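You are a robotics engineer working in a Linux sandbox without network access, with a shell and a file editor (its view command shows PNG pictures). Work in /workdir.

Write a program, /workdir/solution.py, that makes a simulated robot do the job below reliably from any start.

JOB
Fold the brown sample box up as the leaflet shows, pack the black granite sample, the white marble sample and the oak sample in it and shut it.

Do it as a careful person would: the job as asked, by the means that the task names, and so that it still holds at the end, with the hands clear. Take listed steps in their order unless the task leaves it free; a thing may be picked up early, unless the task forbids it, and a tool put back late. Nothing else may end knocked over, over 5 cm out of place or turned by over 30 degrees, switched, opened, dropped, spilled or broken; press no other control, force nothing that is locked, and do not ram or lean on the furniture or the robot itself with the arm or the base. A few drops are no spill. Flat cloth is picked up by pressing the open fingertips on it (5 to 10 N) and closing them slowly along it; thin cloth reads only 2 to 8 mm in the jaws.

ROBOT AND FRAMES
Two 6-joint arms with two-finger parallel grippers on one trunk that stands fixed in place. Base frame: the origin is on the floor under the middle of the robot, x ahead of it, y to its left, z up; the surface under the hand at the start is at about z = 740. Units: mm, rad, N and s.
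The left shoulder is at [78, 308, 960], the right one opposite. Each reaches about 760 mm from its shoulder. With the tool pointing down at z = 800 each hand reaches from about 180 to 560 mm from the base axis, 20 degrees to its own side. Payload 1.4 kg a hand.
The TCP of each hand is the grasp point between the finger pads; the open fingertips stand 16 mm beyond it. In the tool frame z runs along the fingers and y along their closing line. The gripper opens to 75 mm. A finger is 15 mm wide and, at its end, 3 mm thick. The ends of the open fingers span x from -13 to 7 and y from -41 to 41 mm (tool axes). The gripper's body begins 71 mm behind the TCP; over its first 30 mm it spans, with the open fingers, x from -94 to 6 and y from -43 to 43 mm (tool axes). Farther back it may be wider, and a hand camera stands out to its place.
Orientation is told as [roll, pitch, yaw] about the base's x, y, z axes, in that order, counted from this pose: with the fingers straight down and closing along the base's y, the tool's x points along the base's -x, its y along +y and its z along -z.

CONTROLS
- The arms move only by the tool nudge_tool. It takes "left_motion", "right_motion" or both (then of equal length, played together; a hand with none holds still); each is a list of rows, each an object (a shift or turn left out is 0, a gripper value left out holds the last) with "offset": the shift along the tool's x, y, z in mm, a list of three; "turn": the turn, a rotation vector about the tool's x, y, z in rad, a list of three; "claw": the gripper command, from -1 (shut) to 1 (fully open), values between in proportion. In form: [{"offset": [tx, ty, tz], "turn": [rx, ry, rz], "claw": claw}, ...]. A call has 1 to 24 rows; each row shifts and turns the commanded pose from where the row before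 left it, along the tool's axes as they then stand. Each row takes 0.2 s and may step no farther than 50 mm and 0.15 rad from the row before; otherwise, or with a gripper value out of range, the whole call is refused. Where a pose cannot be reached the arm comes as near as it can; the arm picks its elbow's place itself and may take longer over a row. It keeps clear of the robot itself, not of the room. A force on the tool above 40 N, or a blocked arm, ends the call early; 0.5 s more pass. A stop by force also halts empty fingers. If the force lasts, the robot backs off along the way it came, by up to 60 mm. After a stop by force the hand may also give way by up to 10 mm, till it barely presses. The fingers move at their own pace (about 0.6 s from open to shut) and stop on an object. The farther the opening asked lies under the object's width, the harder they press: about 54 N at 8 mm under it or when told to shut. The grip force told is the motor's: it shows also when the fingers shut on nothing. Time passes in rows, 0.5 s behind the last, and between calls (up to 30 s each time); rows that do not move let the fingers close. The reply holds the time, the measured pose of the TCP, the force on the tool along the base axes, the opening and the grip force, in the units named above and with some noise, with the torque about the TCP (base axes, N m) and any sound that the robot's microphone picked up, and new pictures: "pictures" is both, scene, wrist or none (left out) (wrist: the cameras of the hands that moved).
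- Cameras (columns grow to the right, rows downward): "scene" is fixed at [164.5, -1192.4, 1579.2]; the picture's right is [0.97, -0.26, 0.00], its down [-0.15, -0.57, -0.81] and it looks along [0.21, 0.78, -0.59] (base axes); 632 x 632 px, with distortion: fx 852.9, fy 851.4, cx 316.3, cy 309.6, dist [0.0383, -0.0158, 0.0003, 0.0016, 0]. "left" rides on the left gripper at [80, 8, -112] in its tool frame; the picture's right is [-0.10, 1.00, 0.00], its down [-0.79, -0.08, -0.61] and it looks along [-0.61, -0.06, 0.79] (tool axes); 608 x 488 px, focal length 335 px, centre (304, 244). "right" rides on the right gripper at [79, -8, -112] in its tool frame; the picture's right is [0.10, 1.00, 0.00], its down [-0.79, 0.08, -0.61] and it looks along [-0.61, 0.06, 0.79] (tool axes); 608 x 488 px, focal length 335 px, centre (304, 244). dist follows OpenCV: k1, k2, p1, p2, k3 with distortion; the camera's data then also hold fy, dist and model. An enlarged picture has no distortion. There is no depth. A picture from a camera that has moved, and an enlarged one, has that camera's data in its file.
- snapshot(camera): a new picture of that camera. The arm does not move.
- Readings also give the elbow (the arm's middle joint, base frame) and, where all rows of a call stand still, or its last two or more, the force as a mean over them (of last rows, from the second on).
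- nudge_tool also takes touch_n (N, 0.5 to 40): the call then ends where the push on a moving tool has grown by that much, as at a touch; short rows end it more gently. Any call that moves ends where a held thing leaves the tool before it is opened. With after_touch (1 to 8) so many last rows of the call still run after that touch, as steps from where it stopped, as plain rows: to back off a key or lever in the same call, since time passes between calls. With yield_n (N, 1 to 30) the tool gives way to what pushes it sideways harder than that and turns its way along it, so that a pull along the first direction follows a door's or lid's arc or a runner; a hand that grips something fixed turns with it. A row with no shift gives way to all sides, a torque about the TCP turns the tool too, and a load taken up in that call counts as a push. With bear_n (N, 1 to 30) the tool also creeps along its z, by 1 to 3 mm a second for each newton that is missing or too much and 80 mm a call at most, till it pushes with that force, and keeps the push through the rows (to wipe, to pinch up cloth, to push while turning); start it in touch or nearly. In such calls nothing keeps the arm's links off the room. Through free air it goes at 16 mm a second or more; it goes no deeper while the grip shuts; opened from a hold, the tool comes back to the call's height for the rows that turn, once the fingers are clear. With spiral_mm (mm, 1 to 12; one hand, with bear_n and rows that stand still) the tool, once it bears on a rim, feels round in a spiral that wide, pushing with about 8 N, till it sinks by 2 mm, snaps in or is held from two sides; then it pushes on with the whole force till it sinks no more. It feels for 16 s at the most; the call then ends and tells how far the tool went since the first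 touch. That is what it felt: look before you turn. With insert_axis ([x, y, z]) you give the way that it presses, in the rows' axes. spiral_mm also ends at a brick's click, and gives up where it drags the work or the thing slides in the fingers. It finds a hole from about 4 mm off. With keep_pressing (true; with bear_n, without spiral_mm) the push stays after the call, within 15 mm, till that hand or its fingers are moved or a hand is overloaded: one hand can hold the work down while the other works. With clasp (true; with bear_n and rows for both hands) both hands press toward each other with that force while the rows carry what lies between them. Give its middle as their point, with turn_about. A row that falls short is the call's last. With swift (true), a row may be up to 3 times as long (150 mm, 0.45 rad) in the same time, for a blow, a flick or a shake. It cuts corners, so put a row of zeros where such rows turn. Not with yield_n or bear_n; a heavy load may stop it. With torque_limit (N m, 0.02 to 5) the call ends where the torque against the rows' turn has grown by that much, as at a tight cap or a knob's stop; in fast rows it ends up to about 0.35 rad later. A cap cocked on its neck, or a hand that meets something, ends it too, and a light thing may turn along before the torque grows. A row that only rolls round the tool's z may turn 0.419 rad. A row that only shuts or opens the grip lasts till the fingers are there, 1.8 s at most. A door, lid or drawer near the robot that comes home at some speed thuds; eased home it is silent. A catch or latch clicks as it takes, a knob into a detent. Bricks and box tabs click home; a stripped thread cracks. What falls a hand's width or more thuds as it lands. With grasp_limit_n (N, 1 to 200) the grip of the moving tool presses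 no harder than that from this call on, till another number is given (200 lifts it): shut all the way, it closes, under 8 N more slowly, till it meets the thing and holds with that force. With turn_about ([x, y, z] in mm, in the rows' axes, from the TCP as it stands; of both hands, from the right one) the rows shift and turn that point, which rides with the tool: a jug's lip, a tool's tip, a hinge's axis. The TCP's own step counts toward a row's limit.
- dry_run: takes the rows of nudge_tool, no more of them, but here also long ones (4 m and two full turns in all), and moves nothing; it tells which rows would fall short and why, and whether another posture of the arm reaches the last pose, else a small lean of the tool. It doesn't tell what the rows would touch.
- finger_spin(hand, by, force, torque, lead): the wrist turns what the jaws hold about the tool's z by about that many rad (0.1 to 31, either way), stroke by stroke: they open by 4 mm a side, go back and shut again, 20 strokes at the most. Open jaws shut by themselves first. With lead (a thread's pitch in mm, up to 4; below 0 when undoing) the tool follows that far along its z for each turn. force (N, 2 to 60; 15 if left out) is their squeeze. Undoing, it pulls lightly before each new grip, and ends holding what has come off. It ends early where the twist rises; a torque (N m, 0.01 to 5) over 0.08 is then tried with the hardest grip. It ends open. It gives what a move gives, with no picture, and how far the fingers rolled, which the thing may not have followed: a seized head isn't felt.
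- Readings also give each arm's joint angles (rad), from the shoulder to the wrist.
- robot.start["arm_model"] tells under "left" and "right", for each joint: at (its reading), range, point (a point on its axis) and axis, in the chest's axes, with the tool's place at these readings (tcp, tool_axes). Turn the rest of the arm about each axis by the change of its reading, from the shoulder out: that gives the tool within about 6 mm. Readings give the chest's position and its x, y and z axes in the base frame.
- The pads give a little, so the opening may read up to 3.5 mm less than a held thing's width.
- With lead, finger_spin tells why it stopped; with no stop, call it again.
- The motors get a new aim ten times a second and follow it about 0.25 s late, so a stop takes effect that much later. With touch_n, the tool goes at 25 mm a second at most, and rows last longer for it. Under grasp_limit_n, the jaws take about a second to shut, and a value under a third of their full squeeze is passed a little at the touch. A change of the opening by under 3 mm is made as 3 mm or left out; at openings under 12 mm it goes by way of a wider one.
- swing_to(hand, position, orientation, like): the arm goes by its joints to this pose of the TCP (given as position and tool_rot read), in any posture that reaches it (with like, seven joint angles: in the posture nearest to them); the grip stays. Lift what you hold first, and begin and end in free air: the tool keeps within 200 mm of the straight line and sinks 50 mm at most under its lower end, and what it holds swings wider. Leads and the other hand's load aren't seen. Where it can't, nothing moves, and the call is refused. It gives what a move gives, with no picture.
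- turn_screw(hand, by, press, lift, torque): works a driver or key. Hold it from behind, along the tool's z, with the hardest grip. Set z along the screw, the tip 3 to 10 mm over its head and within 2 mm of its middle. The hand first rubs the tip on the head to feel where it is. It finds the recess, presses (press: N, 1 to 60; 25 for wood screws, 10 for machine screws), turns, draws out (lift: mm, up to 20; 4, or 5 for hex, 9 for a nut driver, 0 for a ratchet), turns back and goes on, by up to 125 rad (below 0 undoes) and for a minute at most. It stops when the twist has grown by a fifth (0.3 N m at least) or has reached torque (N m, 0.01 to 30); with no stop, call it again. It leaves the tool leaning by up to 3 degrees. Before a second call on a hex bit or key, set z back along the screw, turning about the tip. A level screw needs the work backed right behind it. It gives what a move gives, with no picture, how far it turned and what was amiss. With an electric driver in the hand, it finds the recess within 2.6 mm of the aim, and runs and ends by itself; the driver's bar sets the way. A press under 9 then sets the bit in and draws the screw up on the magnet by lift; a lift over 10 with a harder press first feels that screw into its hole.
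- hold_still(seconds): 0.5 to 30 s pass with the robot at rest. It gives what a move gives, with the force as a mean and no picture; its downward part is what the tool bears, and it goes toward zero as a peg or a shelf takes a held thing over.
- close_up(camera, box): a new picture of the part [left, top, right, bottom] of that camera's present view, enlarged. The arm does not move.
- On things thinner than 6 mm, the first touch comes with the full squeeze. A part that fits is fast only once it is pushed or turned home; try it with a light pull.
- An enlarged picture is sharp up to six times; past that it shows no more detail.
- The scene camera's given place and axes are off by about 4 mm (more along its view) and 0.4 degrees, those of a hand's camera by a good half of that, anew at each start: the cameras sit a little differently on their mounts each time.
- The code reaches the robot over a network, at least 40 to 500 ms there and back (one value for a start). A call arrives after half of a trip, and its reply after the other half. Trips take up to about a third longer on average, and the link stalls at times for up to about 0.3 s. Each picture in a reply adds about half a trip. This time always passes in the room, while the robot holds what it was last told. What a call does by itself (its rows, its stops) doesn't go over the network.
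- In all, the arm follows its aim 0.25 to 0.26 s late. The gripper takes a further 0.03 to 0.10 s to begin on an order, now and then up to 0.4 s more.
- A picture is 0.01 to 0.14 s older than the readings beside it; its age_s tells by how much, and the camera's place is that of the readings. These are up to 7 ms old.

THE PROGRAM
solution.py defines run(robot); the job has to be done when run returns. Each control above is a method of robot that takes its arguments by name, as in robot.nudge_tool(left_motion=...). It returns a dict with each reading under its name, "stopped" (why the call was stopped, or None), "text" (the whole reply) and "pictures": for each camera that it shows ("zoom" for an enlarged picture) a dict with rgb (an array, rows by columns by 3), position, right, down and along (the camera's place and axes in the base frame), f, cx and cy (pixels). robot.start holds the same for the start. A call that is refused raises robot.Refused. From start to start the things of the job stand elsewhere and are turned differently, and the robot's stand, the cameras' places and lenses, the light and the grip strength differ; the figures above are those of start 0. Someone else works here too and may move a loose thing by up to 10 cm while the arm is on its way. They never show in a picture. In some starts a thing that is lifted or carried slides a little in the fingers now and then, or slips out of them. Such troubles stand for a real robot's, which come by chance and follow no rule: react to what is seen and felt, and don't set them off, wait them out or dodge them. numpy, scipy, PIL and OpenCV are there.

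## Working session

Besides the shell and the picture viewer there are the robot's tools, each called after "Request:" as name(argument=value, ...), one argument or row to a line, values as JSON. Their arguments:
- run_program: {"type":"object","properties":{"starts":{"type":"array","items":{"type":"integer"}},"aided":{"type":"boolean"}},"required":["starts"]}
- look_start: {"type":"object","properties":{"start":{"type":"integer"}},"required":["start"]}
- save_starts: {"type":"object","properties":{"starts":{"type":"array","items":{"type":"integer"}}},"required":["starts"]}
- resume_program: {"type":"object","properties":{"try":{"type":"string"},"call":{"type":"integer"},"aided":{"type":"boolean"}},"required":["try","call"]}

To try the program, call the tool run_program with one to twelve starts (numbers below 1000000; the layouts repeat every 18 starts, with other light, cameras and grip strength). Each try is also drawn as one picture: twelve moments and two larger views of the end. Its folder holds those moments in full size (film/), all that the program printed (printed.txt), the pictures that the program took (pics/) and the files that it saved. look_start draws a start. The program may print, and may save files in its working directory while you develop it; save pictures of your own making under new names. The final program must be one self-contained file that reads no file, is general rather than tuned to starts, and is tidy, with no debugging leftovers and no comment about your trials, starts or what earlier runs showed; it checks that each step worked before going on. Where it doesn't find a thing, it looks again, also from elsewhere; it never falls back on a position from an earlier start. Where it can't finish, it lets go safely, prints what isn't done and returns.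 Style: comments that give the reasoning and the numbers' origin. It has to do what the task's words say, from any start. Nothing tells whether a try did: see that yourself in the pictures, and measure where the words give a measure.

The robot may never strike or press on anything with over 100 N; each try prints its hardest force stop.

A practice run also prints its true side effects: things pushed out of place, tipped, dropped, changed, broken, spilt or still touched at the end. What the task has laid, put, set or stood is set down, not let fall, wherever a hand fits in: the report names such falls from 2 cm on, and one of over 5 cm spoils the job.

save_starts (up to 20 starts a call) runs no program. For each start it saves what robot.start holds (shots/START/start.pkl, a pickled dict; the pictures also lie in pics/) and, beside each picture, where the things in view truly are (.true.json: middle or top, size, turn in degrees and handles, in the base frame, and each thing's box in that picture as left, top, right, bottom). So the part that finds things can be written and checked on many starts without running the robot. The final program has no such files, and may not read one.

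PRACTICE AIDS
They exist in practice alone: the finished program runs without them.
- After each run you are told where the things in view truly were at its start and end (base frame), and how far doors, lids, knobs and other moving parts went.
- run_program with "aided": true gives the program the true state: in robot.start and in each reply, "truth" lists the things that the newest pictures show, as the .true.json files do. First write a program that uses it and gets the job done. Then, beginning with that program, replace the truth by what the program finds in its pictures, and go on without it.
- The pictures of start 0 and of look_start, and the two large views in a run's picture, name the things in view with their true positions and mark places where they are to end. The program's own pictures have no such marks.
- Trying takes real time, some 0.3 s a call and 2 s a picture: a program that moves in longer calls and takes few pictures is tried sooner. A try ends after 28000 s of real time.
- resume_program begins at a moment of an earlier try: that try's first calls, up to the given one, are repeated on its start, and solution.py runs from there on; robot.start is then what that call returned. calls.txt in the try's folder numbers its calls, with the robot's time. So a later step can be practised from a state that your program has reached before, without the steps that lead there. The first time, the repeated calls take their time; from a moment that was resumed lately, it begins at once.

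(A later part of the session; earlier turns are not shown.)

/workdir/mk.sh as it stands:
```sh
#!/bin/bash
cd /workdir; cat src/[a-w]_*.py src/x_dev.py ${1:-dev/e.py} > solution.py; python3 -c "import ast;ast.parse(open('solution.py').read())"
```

```bash
cd /workdir && head -30 src/a_geo.py && cat dev/sm.sh && ./mk.sh && python3 -m pyflakes solution.py 2>&1 | head; awk 'length>140{print FILENAME": "FNR}' src/[a-w]_*.py; cat src/h_track.py
```

```text
"""Fold the sample box, pack the three samples and shut it.

The leaflet's folds are: side walls up, four ears in, front wall up and rolled over the front ears till its tabs click,
back wall and lid up, the lid's wings and flap in, lid down. Three facts shape the program:

- The arms' readings are degrees off and the joints are soft. So the arms are first calibrated on the flat blank, whose
  outline is known, and every command has friction and the wanted push added to it.
- A crease keeps only about 0.6 of what it is bent beyond 12.5 degrees. So each one is folded far past square.
- The box is light and slides, and someone may move things. So a jointed model of it is fitted to the hand cameras'
  pictures before and after each move, and a step is repeated till it is seen to be done.

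Lengths are in mm, forces in N, joint angles in rad and all other angles in degrees.
"""
import collections
import contextlib
import math
import re

import cv2
import numpy as np
from scipy.ndimage import map_coordinates
from scipy.optimize import least_squares
from scipy.spatial.transform import Rotation

A = np.array
DOWN = np.diag([-1.0, 1.0, -1.0])  # the tool's axes with the fingers straight down
HANDS = ("left", "right")
EX, EY, EZ = np.eye(3)


#!/bin/bash
# smoke several layouts, two at a time; show sites and dear choices
cd /workdir; export OMP_NUM_THREADS=1
echo $@ | tr ' ' '\n' | xargs -P2 -I{} python3 dev/smoke.py {} >/dev/null
for n in $@; do echo "== $n"; awk '/^STEP/{s=$2" "$3" "$4} /site|FAILED|Error|END/{print s":"$0} /stance|choose/{if($3>30)print s":"$0}' /tmp/smoke/$n/log.txt | sed 's/  */ /g; s/ call.*: / : /' | cut -c1-150; done
python3.13: No module named pyflakes


# ---------------------------------------------------------------- keeping track of the box
# How far a calibrated camera may still be off (shift, turn): in the room, and from its own fingers.
SLACK = np.r_[1.5, 1.5, 1.5, np.radians([0.4, 0.4, 0.4])]
OWN_SLACK = np.r_[0.3, 0.3, 1.5, np.radians([0.3, 0.3, 0.1])]


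def spread_of(loose, pose=(10, 10, 3)):
    """For refine(): how far the box's pose and each crease may be off."""
    return np.r_[pose, [(loose[name][1] - loose[name][0]) / 4 if name in loose else 1.0 for name in NAMES]]


def agreement(views, box, panels):
    """How well the pictures show these panels' edges, and how much brown the whole box covers (25 pixels count as an edge point)."""
    score = 0
    for view in views:
        shape = np.zeros_like(view.open)
        for origin, axes, panel in zip(box.origins, box.axes, PANELS.values()):
            cv2.fillConvexPoly(shape, view.project(origin + panel.outline @ axes[:, :2].T).astype(np.int32), 1)
        score += Edges(view, box, panels).support().sum() + cv2.mean(view.card, shape)[0] * cv2.countNonZero(shape) / 25
    return score


def outline_share(view, box):
    """The share of the box's outline against the table that a picture shows where it should be."""
    e = Edges(view, box)
    hits = e.support()[e.seen & ~e.backed] > 0
    return (hits.sum() + 4) / (len(hits) + 5)


def fit_from(views, box, loose, reach, capture):
    """The box as the pictures show it, if it has slid by up to reach and its loose creases {name: (from, to)} have moved."""
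    for view in views:
        view.p, view.R = view.home
    # First the pose, from the panels that are about where they were; then crease by crease; then all of it together.
    wide = [name for name in loose if np.ptp(loose[name]) > 45]
    known = ~MOVES_WITH[:, [NAMES.index(name) for name in wide]].any(1)
    step = max(6, reach / 8)
    shifts, turns = np.arange(-reach, reach + 1, step), np.linspace(-1, 1, 2 * int(reach / step) + 1) * reach / 3
    pose = search(outline_parts(views, box, known), box.pose + pose_grid(shifts, shifts, turns), step, 150)[0]
    box = refine(views, Box(pose, box.angles), spread_of({}), [SLACK] * len(views), np.geomspace(capture, 3, 4).round(), known)[0]
    chained = [(PANELS[name].parent, name) for name in wide if PANELS[name].parent in wide]
    for names in chained + [(name,) for name in loose] * min(2, len(loose)):
        angles = pose_grid(*(np.arange(loose[name][0], loose[name][1] + 1, 3 if len(names) == 1 else 7) for name in names))
        moving = MOVES_WITH[:, NAMES.index(names[0])]
        box = max((box.folded(dict(zip(names, each))) for each in angles), key=lambda b: agreement(views, b, moving))
    return refine(views, box, spread_of(loose), [SLACK] * len(views), (4, 3, 2.5, 2.5))[0]


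def fit_box(views, expected, loose):
    """The best of several fits that search ever more widely, and the share of its outline that each picture shows."""
    fits = []
    for reach, capture, good in ((24, 6, 0.93), (48, 12, 0.85), (120, 9, 0.5), (240, 12, 0)):
        box = fit_from(views, expected, loose, reach, capture)
        fits.append((box, [outline_share(view, box) for view in views], [(view.p, view.R) for view in views]))
        if min(fits[-1][1]) > good:
            break
    box, shares, cameras = max(fits, key=lambda fit: sum(fit[1]))
    for view, camera in zip(views, cameras):
        view.p, view.R = camera
    return box, shares


def information(camera, box):
    """What a picture tells of the box's pose and creases, given that the camera's own place is a little uncertain."""
    e = Edges(camera, box)
    J, K = (part / (2.5 * e.noise()[:, None]) for part in e.slopes())
    return J.T @ J - J.T @ K @ np.linalg.solve(K.T @ K + np.diag(SLACK ** -2), K.T @ J)


def doubt(H, loose):
    """How many times over the box is less well known than is needed: 1.5 mm, 0.6 degrees, and 1.5 degrees at a crease."""
    sigma = np.sqrt(np.diag(np.linalg.inv(H + np.diag(spread_of(loose) ** -2))))
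    return np.log(np.maximum(1, sigma / np.r_[1.5, 1.5, 0.6, [1.5] * len(NAMES)])).sum()


def best_view(rig, box, views, loose):
    """A picture (in a list) from where it adds most to the others, for the least travel."""
    H = sum(information(view, box) for view in views)
    target = np.mean([box.o] + [box.on(name, PANELS[name].length / 2) for name in loose], axis=0)
    still = [name for name, moves in zip(NAMES, MOVES_WITH[:, [NAMES.index(name) for name in loose]].any(1)) if not moves]
    blocks = box.blocks() + [part for t in np.linspace(0, 1, 5)
                             for part in box.folded({name: np.interp(t, (0, 1), loose[name]) for name in loose}).blocks(still)]
    options = []
    for h, arm in rig.arms.items():
        q = viewpoints(rig, h, target, (230, 400), blocks, 55)
        way = (np.abs(q - arm.aim) * PACE).max(1) + 500 * (rig.gap(h, q, 75, fixed=False) < 20)
        for k in np.argsort(way * rig.rng.uniform(0.3, 1, len(q)))[:25]:
            camera = Camera(rig, h, q[k])
            alike = any(np.linalg.norm(camera.p - view.p) < 100 for view in views)
            options.append((doubt(H + information(camera, box), loose) + way[k] / 1500 + alike, h, q[k]))
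    for cost, h, q in sorted(options, key=lambda option: option[0])[:6]:
        for view in look_from(rig, h, [q], blocks):
            return [view]
    return []


def look(rig, expected, loose, hands=()):
    """Find out how the box stands after a move that should have left it as expected.

    The hands named take a picture from where they are; up to four more are taken from elsewhere, till the fit is good and sure.
    """
    fixed = LATCHED if rig.clicked else {}
    rig.box = expected = expected.folded(fixed)
    rig.loose = loose = {name: limits for name, limits in loose.items() if name not in fixed}
    box, views, shares = expected, [View(rig, h) for h in hands], [0]
    for attempt in range(4):
        views += best_view(rig, box, views, loose)
        if len(views) > 1:
            box, shares = fit_box(views, expected, loose)
            if min(shares) > 0.85 and doubt(sum(information(view, box) for view in views), loose) < 0.3 + 0.6 * len(loose):
                break
            # A poor fit may come from a crease that wasn't meant to move.
            if attempt and np.mean(shares) < 0.85:
                loose = {name: (max(0, angle - 22), angle + 22) for name, angle in expected.angles.items()
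                         if name != "base" and name not in fixed} | loose
            if np.mean(shares) < 0.6:
                box = expected
    if np.mean(shares) < 0.6:
        raise Failed("the box isn't to be seen as it should be")
    rig.box, rig.loose = Box(box.pose, expected.angles | {name: max(0, box.angles[name]) for name in loose}), {}
    return rig.box


def glance(rig, h, loose):
    """A last look from the hand that hovers over its work: it finds the box as that hand's own fingers will meet it."""
    view = View(rig, h)
    box = refine([view], rig.box, spread_of({}, (2, 2, 0.5)), [OWN_SLACK], (12, 8, 5, 3, 2.5))[0]
    # If the box isn't there, look for it. Found unmoved, it was only this picture that was poor: then go ahead the next time.
    if outline_share(view, box) < 0.7 and not rig.rechecked:
        before = rig.box.pose
        rig.rechecked = np.linalg.norm((look(rig, rig.box, {}, [h]).pose - before) * [1, 1, 3]) < 6
        raise Moved
    rig.rechecked, rig.loose = False, loose
    rig.box = Box(box.pose, rig.box.angles | {name: box.angles[name] for name in ("back", "lid") if "back wall" in rig.done})
    return rig.box
```

```bash
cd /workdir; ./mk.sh
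```

```text
(no output)
```

Request:
run_program(
  starts=[144,150,151,152,154,145,146,147,149,156,158,161],
  aided=true,
)

```text
start 144: the program ran to its end; ended at 1608 s after 732 calls; force stops 0; side effects: none; picture: runs/085_start144/film.png
truly, at the start (base frame, mm): brown sample box middle [433.0, -248.0, 741.0], turned 149.0 degrees; black granite sample middle [403.0, 73.0, 762.0], turned -69.0 degrees; brown sample box inside top [432.0, -249.0, 743.0], turned 149.0 degrees; white marble sample middle [484.0, 100.0, 762.0], turned -76.0 degrees; oak sample middle [564.0, 126.0, 762.0], turned -70.0 degrees; brown sample box right side middle [334.0, -189.0, 741.0], turned to 0.0 degrees (shut 90.0, open 0.0); brown sample box right back ear middle [281.0, -279.0, 741.0], turned to 0.0 degrees (shut 90.0, open 0.0); brown sample box right front ear middle [389.0, -97.0, 741.0], turned to -0.0 degrees (shut 90.0, open 0.0); brown sample box back wall middle [379.0, -338.0, 741.0], turned to -0.0 degrees (shut 90.0, open 0.0); brown sample box front wall middle [487.0, -157.0, 741.0], turned to -0.0 degrees (shut 90.0, open 0.0); brown sample box right lid wing middle [236.0, -373.0, 741.0], turned to 0.0 degrees (shut 90.0, open 0.0); brown sample box wall top middle [501.0, -134.0, 741.0], turned to -0.0 degrees (shut 90.0, open 0.0); brown sample box lid middle [328.0, -424.0, 741.0], turned to -0.0 degrees (shut 90.0, open 0.0); brown sample box inner wall middle [514.0, -111.0, 741.0], turned to -0.0 degrees (shut 90.0, open 0.0); brown sample box left side middle [532.0, -307.0, 741.0], turned to 0.0 degrees (shut 90.0, open 0.0); brown sample box left back ear middle [478.0, -397.0, 741.0], turned to 0.0 degrees (shut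 90.0, open 0.0)
truly, at the end (base frame, mm): brown sample box middle [359.0, -65.0, 741.0], turned 177.0 degrees; brown sample box inside top [359.0, -67.0, 743.0], turned 177.0 degrees; brown sample box back wall middle [355.0, -148.0, 765.0], turned to 87.3 degrees (shut 90.0, open 0.0); green plug middle [552.0, 470.0, 758.0], turned -175.0 degrees; brown sample box lid middle [359.0, -72.0, 787.0], turned to 93.4 degrees (shut 90.0, open 0.0); brown sample box right lid wing middle [272.0, -65.0, 769.0], turned to 88.1 degrees (shut 90.0, open 0.0); brown sample box right side middle [268.0, -60.0, 765.0], turned to 89.3 degrees (shut 90.0, open 0.0); blue plug middle [591.0, 509.0, 758.0], turned 177.0 degrees; brown sample box left lid wing middle [446.0, -74.0, 769.0], turned to 88.7 degrees (shut 90.0, open 0.0); sample board middle [486.0, 103.0, 746.0], turned -73.0 degrees; brown sample box left side middle [451.0, -70.0, 765.0], turned to 89.3 degrees (shut 90.0, open 0.0); brown sample box wall top middle [364.0, 13.0, 789.0], turned to 89.8 degrees (shut 90.0, open 0.0); brown sample box front wall middle [364.0, 16.0, 765.0], turned to 89.4 degrees (shut 90.0, open 0.0); brown sample box inner wall middle [363.0, 9.0, 765.0], turned to 89.3 degrees (shut 90.0, open 0.0); brown sample box lid flap middle [363.0, 5.0, 767.0], turned to 86.2 degrees (shut 90.0, open 0.0)
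truly, parts that move: brown sample box right side turns from 90 (shut) to 0 (open) degrees: 0 at the start, 0 to 137.4 on the way, 89.3 at the end; brown sample box right back ear turns from 90 (shut) to 0 (open) degrees: 0 at the start, -6 to 154.9 on the way, 89.4 at the end; brown sample box right front ear turns from 90 (shut) to 0 (open) degrees: -0 at the start, -6 to 157.8 on the way, 89.6 at the end; brown sample box back wall turns from 90 (shut) to 0 (open) degrees: -0 at the start, -1.2 to 90.5 on the way, 87.3 at the end; brown sample box front wall turns from 90 (shut) to 0 (open) degrees: -0 at the start, -0.1 to 91.6 on the way, 89.4 at the end; brown sample box right lid wing turns from 90 (shut) to 0 (open) degrees: 0 at the start, 0 to 148.2 on the way, 88.1 at the end; brown sample box wall top turns from 90 (shut) to 0 (open) degrees: -0 at the start, -0 to 90.1 on the way, 89.8 at the end; brown sample box lid turns from 90 (shut) to 0 (open) degrees: -0 at the start, -0.4 to 93.4 on the way, 93.4 at the end
flap in: the move was cut short
DONE

start 150: the program ran to its end; ended at 1479 s after 769 calls; force stops 0; side effects: none; picture: runs/085_start150/film.png
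truly, at the start (base frame, mm): brown sample box middle [440.0, -180.0, 741.0], turned 147.0 degrees; black granite sample middle [470.0, 187.0, 762.0], turned 142.0 degrees; brown sample box inside top [439.0, -181.0, 743.0], turned 147.0 degrees; white marble sample middle [415.0, 123.0, 762.0], turned 135.0 degrees; oak sample middle [360.0, 58.0, 762.0], turned 141.0 degrees; brown sample box right back ear middle [287.0, -205.0, 741.0], turned to 0.0 degrees (shut 90.0, open 0.0); brown sample box back wall middle [382.0, -268.0, 741.0], turned to -0.0 degrees (shut 90.0, open 0.0); brown sample box right side middle [344.0, -117.0, 741.0], turned to 0.0 degrees (shut 90.0, open 0.0); brown sample box right lid wing middle [238.0, -297.0, 741.0], turned to 0.0 degrees (shut 90.0, open 0.0); brown sample box lid middle [328.0, -352.0, 741.0], turned to -0.0 degrees (shut 90.0, open 0.0); brown sample box left back ear middle [479.0, -330.0, 741.0], turned to 0.0 degrees (shut 90.0, open 0.0); brown sample box right front ear middle [402.0, -27.0, 741.0], turned to -0.0 degrees (shut 90.0, open 0.0); brown sample box left side middle [536.0, -243.0, 741.0], turned to 0.0 degrees (shut 90.0, open 0.0); brown sample box front wall middle [498.0, -92.0, 741.0], turned to -0.0 degrees (shut 90.0, open 0.0); brown sample box left lid wing middle [414.0, -412.0, 741.0], turned to 0.0 degrees (shut 90.0, open 0.0); brown sample box lid flap middle [276.0, -432.0, 741.0], turned to 0.0 degrees (shut 90.0, open 0.0)
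truly, at the end (base frame, mm): brown sample box middle [368.0, -92.0, 741.0], turned 175.0 degrees; brown sample box back wall middle [361.0, -175.0, 765.0], turned to 87.4 degrees (shut 90.0, open 0.0); brown sample box lid middle [367.0, -99.0, 787.0], turned to 93.6 degrees (shut 90.0, open 0.0); brown sample box right lid wing middle [280.0, -89.0, 769.0], turned to 88.8 degrees (shut 90.0, open 0.0); brown sample box right side middle [276.0, -84.0, 765.0], turned to 89.4 degrees (shut 90.0, open 0.0); sample board middle [415.0, 123.0, 746.0], turned 139.0 degrees; brown sample box left lid wing middle [455.0, -104.0, 769.0], turned to 88.1 degrees (shut 90.0, open 0.0); brown sample box left side middle [459.0, -100.0, 765.0], turned to 89.4 degrees (shut 90.0, open 0.0); brown sample box lid flap middle [374.0, -22.0, 767.0], turned to 86.0 degrees (shut 90.0, open 0.0); brown sample box wall top middle [375.0, -14.0, 789.0], turned to 89.8 degrees (shut 90.0, open 0.0); brown sample box front wall middle [375.0, -11.0, 765.0], turned to 89.4 degrees (shut 90.0, open 0.0)
truly, parts that move: brown sample box right back ear turns from 90 (shut) to 0 (open) degrees: 0 at the start, -4.5 to 162.8 on the way, 89.4 at the end; brown sample box back wall turns from 90 (shut) to 0 (open) degrees: -0 at the start, -1.1 to 90.5 on the way, 87.4 at the end; brown sample box right side turns from 90 (shut) to 0 (open) degrees: 0 at the start, 0 to 136.7 on the way, 89.4 at the end; brown sample box right lid wing turns from 90 (shut) to 0 (open) degrees: 0 at the start, 0 to 150 on the way, 88.8 at the end; brown sample box lid turns from 90 (shut) to 0 (open) degrees: -0 at the start, -0.3 to 93.6 on the way, 93.6 at the end; brown sample box left back ear turns from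 90 (shut) to 0 (open) degrees: 0 at the start, -6.1 to 159.4 on the way, 89.4 at the end; brown sample box right front ear turns from 90 (shut) to 0 (open) degrees: -0 at the start, -4.5 to 160.3 on the way, 89.6 at the end; brown sample box left side turns from 90 (shut) to 0 (open) degrees: 0 at the start, 0 to 137.5 on the way, 89.4 at the end
DONE

start 151: the program ran to its end; ended at 2208 s after 992 calls; force stops 1, the hardest at 40 N; side effects: ws box is still touched; picture: runs/085_start151/film.png
truly, at the start (base frame, mm): brown sample box middle [280.0, -180.0, 741.0], turned 137.0 degrees; black granite sample middle [450.0, 18.0, 762.0], turned 61.0 degrees; brown sample box inside top [279.0, -181.0, 743.0], turned 137.0 degrees; white marble sample middle [378.0, 63.0, 762.0], turned 54.0 degrees; oak sample middle [305.0, 108.0, 762.0], turned 60.0 degrees; sample board middle [378.0, 63.0, 746.0], turned 58.0 degrees; brown sample box left side middle [365.0, -258.0, 741.0], turned to -0.0 degrees (shut 90.0, open 0.0); brown sample box left back ear middle [294.0, -335.0, 741.0], turned to 0.0 degrees (shut 90.0, open 0.0); brown sample box back wall middle [209.0, -258.0, 741.0], turned to -0.0 degrees (shut 90.0, open 0.0); brown sample box right front ear middle [268.0, -23.0, 741.0], turned to -0.0 degrees (shut 90.0, open 0.0); brown sample box left front ear middle [438.0, -179.0, 741.0], turned to -0.0 degrees (shut 90.0, open 0.0); brown sample box front wall middle [352.0, -103.0, 741.0], turned to -0.0 degrees (shut 90.0, open 0.0); brown sample box inner wall middle [388.0, -63.0, 741.0], turned to -0.0 degrees (shut 90.0, open 0.0); brown sample box wall top middle [370.0, -83.0, 741.0], turned to -0.0 degrees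 (shut 90.0, open 0.0); brown sample box left lid wing middle [217.0, -405.0, 741.0], turned to 0.0 degrees (shut 90.0, open 0.0); brown sample box right side middle [195.0, -102.0, 741.0], turned to 0.0 degrees (shut 90.0, open 0.0)
truly, at the end (base frame, mm): brown sample box middle [298.0, -103.0, 741.0], turned 175.0 degrees; black granite sample middle [451.0, 20.0, 762.0], turned 62.0 degrees; brown sample box inside top [298.0, -104.0, 743.0], turned 175.0 degrees; white marble sample middle [378.0, 64.0, 762.0], turned 55.0 degrees; oak sample middle [305.0, 108.0, 762.0], turned 61.0 degrees; brown sample box right lid wing middle [189.0, -267.0, 831.0], turned to 60.0 degrees (shut 90.0, open 0.0); brown sample box back wall middle [290.0, -203.0, 755.0], turned to 35.8 degrees (shut 90.0, open 0.0); brown sample box left back ear middle [357.0, -188.0, 765.0], turned to 85.3 degrees (shut 90.0, open 0.0); brown sample box left side middle [390.0, -110.0, 765.0], turned to 89.0 degrees (shut 90.0, open 0.0); brown sample box right back ear middle [227.0, -175.0, 765.0], turned to 92.1 degrees (shut 90.0, open 0.0); brown sample box inner wall middle [304.0, -28.0, 766.0], turned to 93.2 degrees (shut 90.0, open 0.0); brown sample box right side middle [207.0, -95.0, 765.0], turned to 90.1 degrees (shut 90.0, open 0.0); brown sample box front wall middle [304.0, -21.0, 765.0], turned to 89.4 degrees (shut 90.0, open 0.0); brown sample box wall top middle [304.0, -24.0, 789.0], turned to 86.0 degrees (shut 90.0, open 0.0); brown sample box lid flap middle [278.0, -352.0, 880.0], turned to 20.3 degrees (shut 90.0, open 0.0); brown sample box right front ear middle [242.0, -20.0, 765.0], turned to 89.6 degrees (shut 90.0, open 0.0)
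truly, parts that move: brown sample box left side turns from 90 (shut) to 0 (open) degrees: -0 at the start, -0 to 140.9 on the way, 89 at the end; brown sample box left back ear turns from 90 (shut) to 0 (open) degrees: 0 at the start, -10.4 to 151.8 on the way, 85.3 at the end; brown sample box back wall turns from 90 (shut) to 0 (open) degrees: -0 at the start, -0.8 to 90.6 on the way, 35.8 at the end; brown sample box right front ear turns from 90 (shut) to 0 (open) degrees: -0 at the start, -6.4 to 158.6 on the way, 89.6 at the end; brown sample box left front ear turns from 90 (shut) to 0 (open) degrees: -0 at the start, -10.1 to 151.4 on the way, 89.6 at the end; brown sample box front wall turns from 90 (shut) to 0 (open) degrees: -0 at the start, -0.1 to 91.2 on the way, 89.4 at the end; brown sample box inner wall turns from 90 (shut) to 0 (open) degrees: -0 at the start, -0.8 to 122.6 on the way, 93.2 at the end; brown sample box wall top turns from 90 (shut) to 0 (open) degrees: -0 at the start, -0 to 87.9 on the way, 86 at the end
near side: the move was cut short
near wing: the near wing isn't in the jaws
near wing: the near wing isn't in the jaws
near wing: the near wing isn't in the jaws
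near wing: the near wing isn't in the jaws
near wing: the near wing isn't in the jaws
near wing: the near wing isn't in the jaws
near wing: the near wing isn't in the jaws
near wing: the move was cut short
near wing: the move was cut short
near wing: the move was cut short
near wing: the move was cut short
near wing: the move was cut short
ERROR Failed('12 tries in a row failed')

start 152: the program ran to its end; ended at 1894 s after 993 calls; force stops 0; side effects: ws box is still touched; picture: runs/085_start152/film.png
truly, at the start (base frame, mm): brown sample box middle [303.0, -208.0, 741.0], turned 146.0 degrees; black granite sample middle [267.0, 84.0, 762.0], turned -86.0 degrees; brown sample box inside top [302.0, -209.0, 743.0], turned 146.0 degrees; white marble sample middle [352.0, 86.0, 762.0], turned -93.0 degrees; oak sample middle [437.0, 88.0, 762.0], turned -87.0 degrees; brown sample box left side middle [399.0, -272.0, 741.0], turned to 0.0 degrees (shut 90.0, open 0.0); brown sample box front wall middle [362.0, -120.0, 741.0], turned to -0.0 degrees (shut 90.0, open 0.0); brown sample box back wall middle [245.0, -295.0, 741.0], turned to -0.0 degrees (shut 90.0, open 0.0); brown sample box wall top middle [377.0, -98.0, 741.0], turned to -0.0 degrees (shut 90.0, open 0.0); brown sample box left front ear middle [459.0, -183.0, 741.0], turned to -0.0 degrees (shut 90.0, open 0.0); brown sample box right side middle [208.0, -144.0, 741.0], turned to 0.0 degrees (shut 90.0, open 0.0); brown sample box left back ear middle [340.0, -359.0, 741.0], turned to 0.0 degrees (shut 90.0, open 0.0); brown sample box inner wall middle [392.0, -76.0, 741.0], turned to 0.0 degrees (shut 90.0, open 0.0); sample board middle [352.0, 86.0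, 746.0], turned -89.0 degrees; brown sample box right front ear middle [268.0, -55.0, 741.0], turned to -0.0 degrees (shut 90.0, open 0.0); box leaflet middle [593.0, -263.0, 873.0], turned -107.0 degrees
truly, at the end (base frame, mm): brown sample box middle [330.0, -87.0, 741.0], turned 179.0 degrees; black granite sample middle [267.0, 84.0, 762.0], turned -86.0 degrees; brown sample box inside top [330.0, -89.0, 743.0], turned 179.0 degrees; white marble sample middle [352.0, 86.0, 762.0], turned -93.0 degrees; oak sample middle [437.0, 88.0, 762.0], turned -87.0 degrees; brown sample box left side middle [421.0, -89.0, 765.0], turned to 90.0 degrees (shut 90.0, open 0.0); brown sample box inner wall middle [331.0, -13.0, 765.0], turned to 89.0 degrees (shut 90.0, open 0.0); brown sample box front wall middle [331.0, -6.0, 765.0], turned to 89.4 degrees (shut 90.0, open 0.0); brown sample box right lid wing middle [232.0, -256.0, 833.0], turned to 61.3 degrees (shut 90.0, open 0.0); brown sample box wall top middle [331.0, -9.0, 789.0], turned to 90.2 degrees (shut 90.0, open 0.0); brown sample box left back ear middle [394.0, -167.0, 765.0], turned to 89.0 degrees (shut 90.0, open 0.0); brown sample box back wall middle [328.0, -188.0, 756.0], turned to 36.3 degrees (shut 90.0, open 0.0); brown sample box right front ear middle [268.0, -8.0, 765.0], turned to 89.6 degrees (shut 90.0, open 0.0); brown sample box right side middle [238.0, -86.0, 765.0], turned to 89.3 degrees (shut 90.0, open 0.0); brown sample box lid middle [327.0, -266.0, 819.0], turned to 3.8 degrees (shut 90.0, open 0.0); brown sample box right back ear middle [263.0, -165.0, 765.0], turned to 89.9 degrees (shut 90.0, open 0.0)
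truly, parts that move: brown sample box left side turns from 90 (shut) to 0 (open) degrees: 0 at the start, 0 to 139.7 on the way, 90 at the end; brown sample box front wall turns from 90 (shut) to 0 (open) degrees: -0 at the start, -0.2 to 91 on the way, 89.4 at the end; brown sample box back wall turns from 90 (shut) to 0 (open) degrees: -0 at the start, -1.2 to 90.5 on the way, 36.3 at the end; brown sample box wall top turns from 90 (shut) to 0 (open) degrees: -0 at the start, -0 to 91.3 on the way, 90.2 at the end; brown sample box left front ear turns from 90 (shut) to 0 (open) degrees: -0 at the start, -10.9 to 154.2 on the way, 89.6 at the end; brown sample box right side turns from 90 (shut) to 0 (open) degrees: 0 at the start, 0 to 137.9 on the way, 89.3 at the end; brown sample box left back ear turns from 90 (shut) to 0 (open) degrees: 0 at the start, -10.9 to 159.1 on the way, 89 at the end; brown sample box inner wall turns from 90 (shut) to 0 (open) degrees: 0 at the start, 0 to 123.1 on the way, 89 at the end
front wall: the tabs don't click
near wing: the move was cut short
near wing: the move was cut short
near wing: the move was cut short
near wing: the near wing isn't in the jaws
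near wing: the near wing isn't in the jaws
near wing: the near wing isn't in the jaws
near wing: the near wing isn't in the jaws
near wing: the near wing isn't in the jaws
near wing: the near wing isn't in the jaws
near wing: the near wing isn't in the jaws
near wing: the near wing isn't in the jaws
ERROR Failed('12 tries in a row failed')

start 154: the program ran to its end; ended at 1486 s after 820 calls; force stops 0; side effects: ws box is still touched; picture: runs/085_start154/film.png
truly, at the start (base frame, mm): brown sample box middle [383.0, -154.0, 741.0], turned 176.0 degrees; black granite sample middle [446.0, 183.0, 762.0], turned 121.0 degrees; brown sample box inside top [383.0, -156.0, 743.0], turned 176.0 degrees; white marble sample middle [371.0, 142.0, 762.0], turned 114.0 degrees; oak sample middle [296.0, 102.0, 762.0], turned 120.0 degrees; brown sample box right front ear middle [276.0, -39.0, 741.0], turned to -0.0 degrees (shut 90.0, open 0.0); brown sample box right side middle [268.0, -146.0, 741.0], turned to 0.0 degrees (shut 90.0, open 0.0); brown sample box front wall middle [391.0, -49.0, 741.0], turned to -0.0 degrees (shut 90.0, open 0.0); brown sample box wall top middle [393.0, -22.0, 741.0], turned to -0.0 degrees (shut 90.0, open 0.0); brown sample box inner wall middle [395.0, 4.0, 741.0], turned to 0.0 degrees (shut 90.0, open 0.0); sample board middle [371.0, 142.0, 746.0], turned 118.0 degrees; brown sample box right back ear middle [261.0, -250.0, 741.0], turned to 0.0 degrees (shut 90.0, open 0.0); brown sample box back wall middle [376.0, -259.0, 741.0], turned to -0.0 degrees (shut 90.0, open 0.0); brown sample box left front ear middle [506.0, -55.0, 741.0], turned to -0.0 degrees (shut 90.0, open 0.0); brown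 sample box left side middle [498.0, -163.0, 741.0], turned to 0.0 degrees (shut 90.0, open 0.0); brown sample box right lid wing middle [263.0, -355.0, 741.0], turned to 0.0 degrees (shut 90.0, open 0.0)
truly, at the end (base frame, mm): brown sample box middle [335.0, -49.0, 741.0], turned -167.0 degrees; black granite sample middle [446.0, 183.0, 762.0], turned 121.0 degrees; brown sample box inside top [335.0, -50.0, 743.0], turned -167.0 degrees; white marble sample middle [371.0, 142.0, 762.0], turned 114.0 degrees; oak sample middle [296.0, 102.0, 762.0], turned 120.0 degrees; brown sample box left side middle [424.0, -29.0, 765.0], turned to 89.4 degrees (shut 90.0, open 0.0); brown sample box inner wall middle [318.0, 24.0, 766.0], turned to 92.2 degrees (shut 90.0, open 0.0); brown sample box front wall middle [317.0, 31.0, 765.0], turned to 89.4 degrees (shut 90.0, open 0.0); brown sample box wall top middle [318.0, 28.0, 789.0], turned to 86.9 degrees (shut 90.0, open 0.0); brown sample box right lid wing middle [281.0, -246.0, 822.0], turned to 60.7 degrees (shut 90.0, open 0.0); brown sample box left back ear middle [416.0, -113.0, 765.0], turned to 86.0 degrees (shut 90.0, open 0.0); brown sample box back wall middle [357.0, -148.0, 754.0], turned to 32.4 degrees (shut 90.0, open 0.0); brown sample box right side middle [245.0, -69.0, 765.0], turned to 89.0 degrees (shut 90.0, open 0.0); brown sample box right back ear middle [288.0, -140.0, 765.0], turned to 88.9 degrees (shut 90.0, open 0.0); brown sample box lid middle [375.0, -231.0, 807.0], turned to -1.0 degrees (shut 90.0, open 0.0); brown sample box lid flap middle [392.0, -307.0, 861.0], turned to 17.3 degrees (shut 90.0, open 0.0)
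truly, parts that move: brown sample box right front ear turns from 90 (shut) to 0 (open) degrees: -0 at the start, -5 to 160.4 on the way, 89.6 at the end; brown sample box right side turns from 90 (shut) to 0 (open) degrees: 0 at the start, 0 to 138 on the way, 89 at the end; brown sample box front wall turns from 90 (shut) to 0 (open) degrees: -0 at the start, -0.1 to 92.3 on the way, 89.4 at the end; brown sample box wall top turns from 90 (shut) to 0 (open) degrees: -0 at the start, -0.1 to 87.1 on the way, 86.9 at the end; brown sample box inner wall turns from 90 (shut) to 0 (open) degrees: 0 at the start, -0.4 to 110.5 on the way, 92.2 at the end; brown sample box right back ear turns from 90 (shut) to 0 (open) degrees: 0 at the start, -5 to 159 on the way, 88.9 at the end; brown sample box back wall turns from 90 (shut) to 0 (open) degrees: -0 at the start, -0.9 to 84.6 on the way, 32.4 at the end; brown sample box left front ear turns from 90 (shut) to 0 (open) degrees: -0 at the start, -0.6 to 158.2 on the way, 89.6 at the end
near wing: the near wing isn't in the jaws
near wing: the near wing isn't in the jaws
near wing: the near wing isn't in the jaws
near wing: the near wing isn't in the jaws
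near wing: the near wing isn't in the jaws
near wing: the near wing isn't in the jaws
near wing: the near wing isn't in the jaws
near wing: the near wing isn't in the jaws
near wing: the near wing isn't in the jaws
near wing: the near wing isn't in the jaws
near wing: the near wing isn't in the jaws
near wing: the near wing isn't in the jaws
ERROR Failed('12 tries in a row failed')

start 145: the program ran to its end; ended at 1381 s after 606 calls; force stops 0; side effects: none; picture: runs/085_start145/film.png
truly, at the start (base frame, mm): brown sample box middle [380.0, -167.0, 741.0], turned -148.0 degrees; black granite sample middle [646.0, 200.0, 762.0], turned 123.0 degrees; brown sample box inside top [381.0, -169.0, 743.0], turned -148.0 degrees; white marble sample middle [572.0, 158.0, 762.0], turned 116.0 degrees; oak sample middle [498.0, 116.0, 762.0], turned 122.0 degrees; brown sample box right front ear middle [226.0, -137.0, 741.0], turned to -0.0 degrees (shut 90.0, open 0.0); brown sample box right side middle [282.0, -228.0, 741.0], turned to 0.0 degrees (shut 90.0, open 0.0); brown sample box front wall middle [325.0, -78.0, 741.0], turned to -0.0 degrees (shut 90.0, open 0.0); brown sample box wall top middle [310.0, -55.0, 741.0], turned to -0.0 degrees (shut 90.0, open 0.0); green plug middle [496.0, 494.0, 758.0], turned -176.0 degrees; brown sample box inner wall middle [297.0, -32.0, 741.0], turned to 0.0 degrees (shut 90.0, open 0.0); blue plug middle [535.0, 532.0, 758.0], turned 176.0 degrees; brown sample box right back ear middle [337.0, -317.0, 741.0], turned to 0.0 degrees (shut 90.0, open 0.0); brown sample box back wall middle [435.0, -257.0, 741.0], turned to -0.0 degrees (shut 90.0, open 0.0); brown sample box left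 front ear middle [421.0, -15.0, 741.0], turned to -0.0 degrees (shut 90.0, open 0.0); brown sample box left side middle [478.0, -107.0, 741.0], turned to 0.0 degrees (shut 90.0, open 0.0)
truly, at the end (base frame, mm): green plug middle [496.0, 494.0, 758.0], turned -176.0 degrees; brown sample box back wall middle [331.0, -80.0, 765.0], turned to 87.4 degrees (shut 90.0, open 0.0); brown sample box wall top middle [327.0, 81.0, 788.0], turned to 91.0 degrees (shut 90.0, open 0.0); brown sample box front wall middle [327.0, 84.0, 765.0], turned to 89.4 degrees (shut 90.0, open 0.0); blue plug middle [535.0, 532.0, 758.0], turned 176.0 degrees; brown sample box inner wall middle [328.0, 77.0, 765.0], turned to 88.2 degrees (shut 90.0, open 0.0); brown sample box lid flap middle [328.0, 72.0, 765.0], turned to 85.5 degrees (shut 90.0, open 0.0); brown sample box lid middle [330.0, -5.0, 786.0], turned to 94.1 degrees (shut 90.0, open 0.0); sample board middle [572.0, 158.0, 746.0], turned 120.0 degrees; brown sample box left side middle [421.0, 5.0, 765.0], turned to 89.5 degrees (shut 90.0, open 0.0)
truly, parts that move: brown sample box right front ear turns from 90 (shut) to 0 (open) degrees: -0 at the start, -1 to 161.7 on the way, 89.6 at the end; brown sample box right side turns from 90 (shut) to 0 (open) degrees: 0 at the start, 0 to 134.7 on the way, 89.5 at the end; brown sample box front wall turns from 90 (shut) to 0 (open) degrees: -0 at the start, -0.1 to 91.8 on the way, 89.4 at the end; brown sample box wall top turns from 90 (shut) to 0 (open) degrees: -0 at the start, -0.1 to 91.3 on the way, 91 at the end; brown sample box inner wall turns from 90 (shut) to 0 (open) degrees: 0 at the start, -0.5 to 109 on the way, 88.2 at the end; brown sample box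 right back ear turns from 90 (shut) to 0 (open) degrees: 0 at the start, -1 to 155.5 on the way, 89.4 at the end; brown sample box back wall turns from 90 (shut) to 0 (open) degrees: -0 at the start, -0.7 to 90.5 on the way, 87.4 at the end; brown sample box left front ear turns from 90 (shut) to 0 (open) degrees: -0 at the start, -4.3 to 158.4 on the way, 89.6 at the end
DONE

start 146: the program did not end by itself; ended at 934 s after 447 calls; force stops 0; side effects: none; picture: runs/085_start146/film.png
truly, at the start (base frame, mm): brown sample box middle [307.0, -81.0, 741.0], turned -176.0 degrees; black granite sample middle [512.0, 237.0, 762.0], turned 99.0 degrees; brown sample box inside top [307.0, -83.0, 743.0], turned -176.0 degrees; white marble sample middle [428.0, 228.0, 762.0], turned 92.0 degrees; oak sample middle [343.0, 220.0, 762.0], turned 98.0 degrees; brown sample box front wall middle [300.0, 24.0, 741.0], turned to -0.0 degrees (shut 90.0, open 0.0); brown sample box right side middle [192.0, -89.0, 741.0], turned to 0.0 degrees (shut 90.0, open 0.0); brown sample box wall top middle [298.0, 51.0, 741.0], turned to -0.0 degrees (shut 90.0, open 0.0); brown sample box right front ear middle [185.0, 19.0, 741.0], turned to -0.0 degrees (shut 90.0, open 0.0); brown sample box inner wall middle [297.0, 77.0, 741.0], turned to 0.0 degrees (shut 90.0, open 0.0); brown sample box back wall middle [313.0, -186.0, 741.0], turned to -0.0 degrees (shut 90.0, open 0.0); brown sample box left side middle [422.0, -74.0, 741.0], turned to 0.0 degrees (shut 90.0, open 0.0); brown sample box left front ear middle [415.0, 33.0, 741.0], turned to -0.0 degrees (shut 90.0, open 0.0); sample board middle [428.0, 228.0, 746.0], turned 96.0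 degrees; brown sample box right back ear middle [198.0, -193.0, 741.0], turned to 0.0 degrees (shut 90.0, open 0.0); brown sample box left back ear middle [428.0, -179.0, 741.0], turned to 0.0 degrees (shut 90.0, open 0.0)
truly, at the end (base frame, mm): brown sample box middle [337.0, -82.0, 741.0], turned -177.0 degrees; black granite sample middle [512.0, 237.0, 762.0], turned 99.0 degrees; brown sample box inside top [337.0, -84.0, 743.0], turned -177.0 degrees; white marble sample middle [428.0, 228.0, 762.0], turned 92.0 degrees; brown sample box wall top middle [333.0, -4.0, 789.0], turned to 90.2 degrees (shut 90.0, open 0.0); brown sample box inner wall middle [333.0, -7.0, 765.0], turned to 88.9 degrees (shut 90.0, open 0.0); brown sample box lid flap middle [348.0, -325.0, 889.0], turned to 17.1 degrees (shut 90.0, open 0.0); brown sample box right front ear middle [270.0, -7.0, 765.0], turned to 89.6 degrees (shut 90.0, open 0.0); brown sample box right side middle [245.0, -86.0, 765.0], turned to 89.3 degrees (shut 90.0, open 0.0); brown sample box left side middle [428.0, -78.0, 765.0], turned to 89.3 degrees (shut 90.0, open 0.0); brown sample box right back ear middle [275.0, -162.0, 765.0], turned to 91.6 degrees (shut 90.0, open 0.0); brown sample box left back ear middle [406.0, -159.0, 765.0], turned to 86.4 degrees (shut 90.0, open 0.0); brown sample box back wall middle [341.0, -182.0, 756.0], turned to 37.8 degrees (shut 90.0, open 0.0); brown sample box lid middle [345.0, -258.0, 821.0], turned to 3.9 degrees (shut 90.0, open 0.0); brown sample box right lid wing middle [240.0, -265.0, 823.0], turned to 0.1 degrees (shut 90.0, open 0.0); brown sample box left lid wing middle [432.0, -244.0, 837.0], turned to 88.9 degrees (shut 90.0, open 0.0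)
truly, parts that move: brown sample box front wall turns from 90 (shut) to 0 (open) degrees: -0 at the start, -0.1 to 90.9 on the way, 89.4 at the end; brown sample box right side turns from 90 (shut) to 0 (open) degrees: 0 at the start, 0 to 135.3 on the way, 89.3 at the end; brown sample box wall top turns from 90 (shut) to 0 (open) degrees: -0 at the start, -0 to 90.7 on the way, 90.2 at the end; brown sample box right front ear turns from 90 (shut) to 0 (open) degrees: -0 at the start, -1.9 to 166 on the way, 89.6 at the end; brown sample box inner wall turns from 90 (shut) to 0 (open) degrees: 0 at the start, -1 to 109.1 on the way, 88.9 at the end; brown sample box back wall turns from 90 (shut) to 0 (open) degrees: -0 at the start, -0.9 to 54 on the way, 37.8 at the end; brown sample box left side turns from 90 (shut) to 0 (open) degrees: 0 at the start, 0 to 140.1 on the way, 89.3 at the end; brown sample box left front ear turns from 90 (shut) to 0 (open) degrees: -0 at the start, -11.8 to 156.9 on the way, 89.6 at the end

start 147: the program did not end by itself; ended at 868 s after 486 calls; force stops 0; side effects: none; picture: runs/085_start147/film.png
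truly, at the start (base frame, mm): brown sample box middle [347.0, 3.0, 741.0], turned 169.0 degrees; black granite sample middle [553.0, 326.0, 762.0], turned 106.0 degrees; brown sample box inside top [347.0, 1.0, 743.0], turned 169.0 degrees; white marble sample middle [470.0, 307.0, 762.0], turned 99.0 degrees; oak sample middle [388.0, 287.0, 762.0], turned 105.0 degrees; brown sample box right side middle [234.0, 25.0, 741.0], turned to 0.0 degrees (shut 90.0, open 0.0); brown sample box right back ear middle [215.0, -78.0, 741.0], turned to 0.0 degrees (shut 90.0, open 0.0); green plug middle [398.0, 624.0, 758.0], turned -172.0 degrees; brown sample box back wall middle [327.0, -100.0, 741.0], turned to -0.0 degrees (shut 90.0, open 0.0); brown sample box right front ear middle [255.0, 130.0, 741.0], turned to -0.0 degrees (shut 90.0, open 0.0); brown sample box front wall middle [367.0, 107.0, 741.0], turned to -0.0 degrees (shut 90.0, open 0.0); brown sample box wall top middle [372.0, 133.0, 741.0], turned to -0.0 degrees (shut 90.0, open 0.0); blue plug middle [434.0, 665.0, 758.0], turned -180.0 degrees; brown sample box inner wall middle [377.0, 159.0, 741.0], turned to 0.0 degrees (shut 90.0, open 0.0); brown sample box left side middle [460.0, -19.0, 741.0], turned to 0.0 degrees (shut 90.0, open 0.0); brown sample box right lid wing middle [205.0, -182.0, 741.0], turned to 0.0 degrees (shut 90.0, open 0.0)
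truly, at the end (base frame, mm): brown sample box middle [317.0, -84.0, 741.0], turned 180.0 degrees; black granite sample middle [553.0, 326.0, 762.0], turned 106.0 degrees; brown sample box inside top [317.0, -86.0, 743.0], turned 180.0 degrees; white marble sample middle [470.0, 307.0, 762.0], turned 99.0 degrees; oak sample middle [388.0, 287.0, 762.0], turned 105.0 degrees; brown sample box wall top middle [318.0, -6.0, 789.0], turned to 88.2 degrees (shut 90.0, open 0.0); brown sample box inner wall middle [318.0, -9.0, 766.0], turned to 90.9 degrees (shut 90.0, open 0.0); brown sample box front wall middle [318.0, -2.0, 765.0], turned to 89.4 degrees (shut 90.0, open 0.0); brown sample box lid flap middle [316.0, -330.0, 884.0], turned to 21.4 degrees (shut 90.0, open 0.0); brown sample box right front ear middle [255.0, -5.0, 765.0], turned to 89.6 degrees (shut 90.0, open 0.0); brown sample box left side middle [409.0, -85.0, 765.0], turned to 89.2 degrees (shut 90.0, open 0.0); brown sample box right side middle [225.0, -83.0, 765.0], turned to 89.2 degrees (shut 90.0, open 0.0); brown sample box left back ear middle [382.0, -163.0, 765.0], turned to 89.4 degrees (shut 90.0, open 0.0); brown sample box right back ear middle [251.0, -162.0, 765.0], turned to 89.7 degrees (shut 90.0, open 0.0); brown sample box lid middle [316.0, -262.0, 819.0], turned to 3.1 degrees (shut 90.0, open 0.0); brown sample box back wall middle [317.0, -185.0, 756.0], turned to 36.7 degrees (shut 90.0, open 0.0)
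truly, parts that move: brown sample box right side turns from 90 (shut) to 0 (open) degrees: 0 at the start, 0 to 138.9 on the way, 89.2 at the end; brown sample box right back ear turns from 90 (shut) to 0 (open) degrees: 0 at the start, -9.2 to 160.1 on the way, 89.7 at the end; brown sample box back wall turns from 90 (shut) to 0 (open) degrees: -0 at the start, -1.1 to 90.5 on the way, 36.7 at the end; brown sample box right front ear turns from 90 (shut) to 0 (open) degrees: -0 at the start, -9.2 to 155.9 on the way, 89.6 at the end; brown sample box front wall turns from 90 (shut) to 0 (open) degrees: -0 at the start, -0.1 to 90.8 on the way, 89.4 at the end; brown sample box wall top turns from 90 (shut) to 0 (open) degrees: -0 at the start, -0 to 89 on the way, 88.2 at the end; brown sample box inner wall turns from 90 (shut) to 0 (open) degrees: 0 at the start, -0.1 to 122 on the way, 90.9 at the end; brown sample box left side turns from 90 (shut) to 0 (open) degrees: 0 at the start, 0 to 138.5 on the way, 89.2 at the end
front wall: the move was cut short

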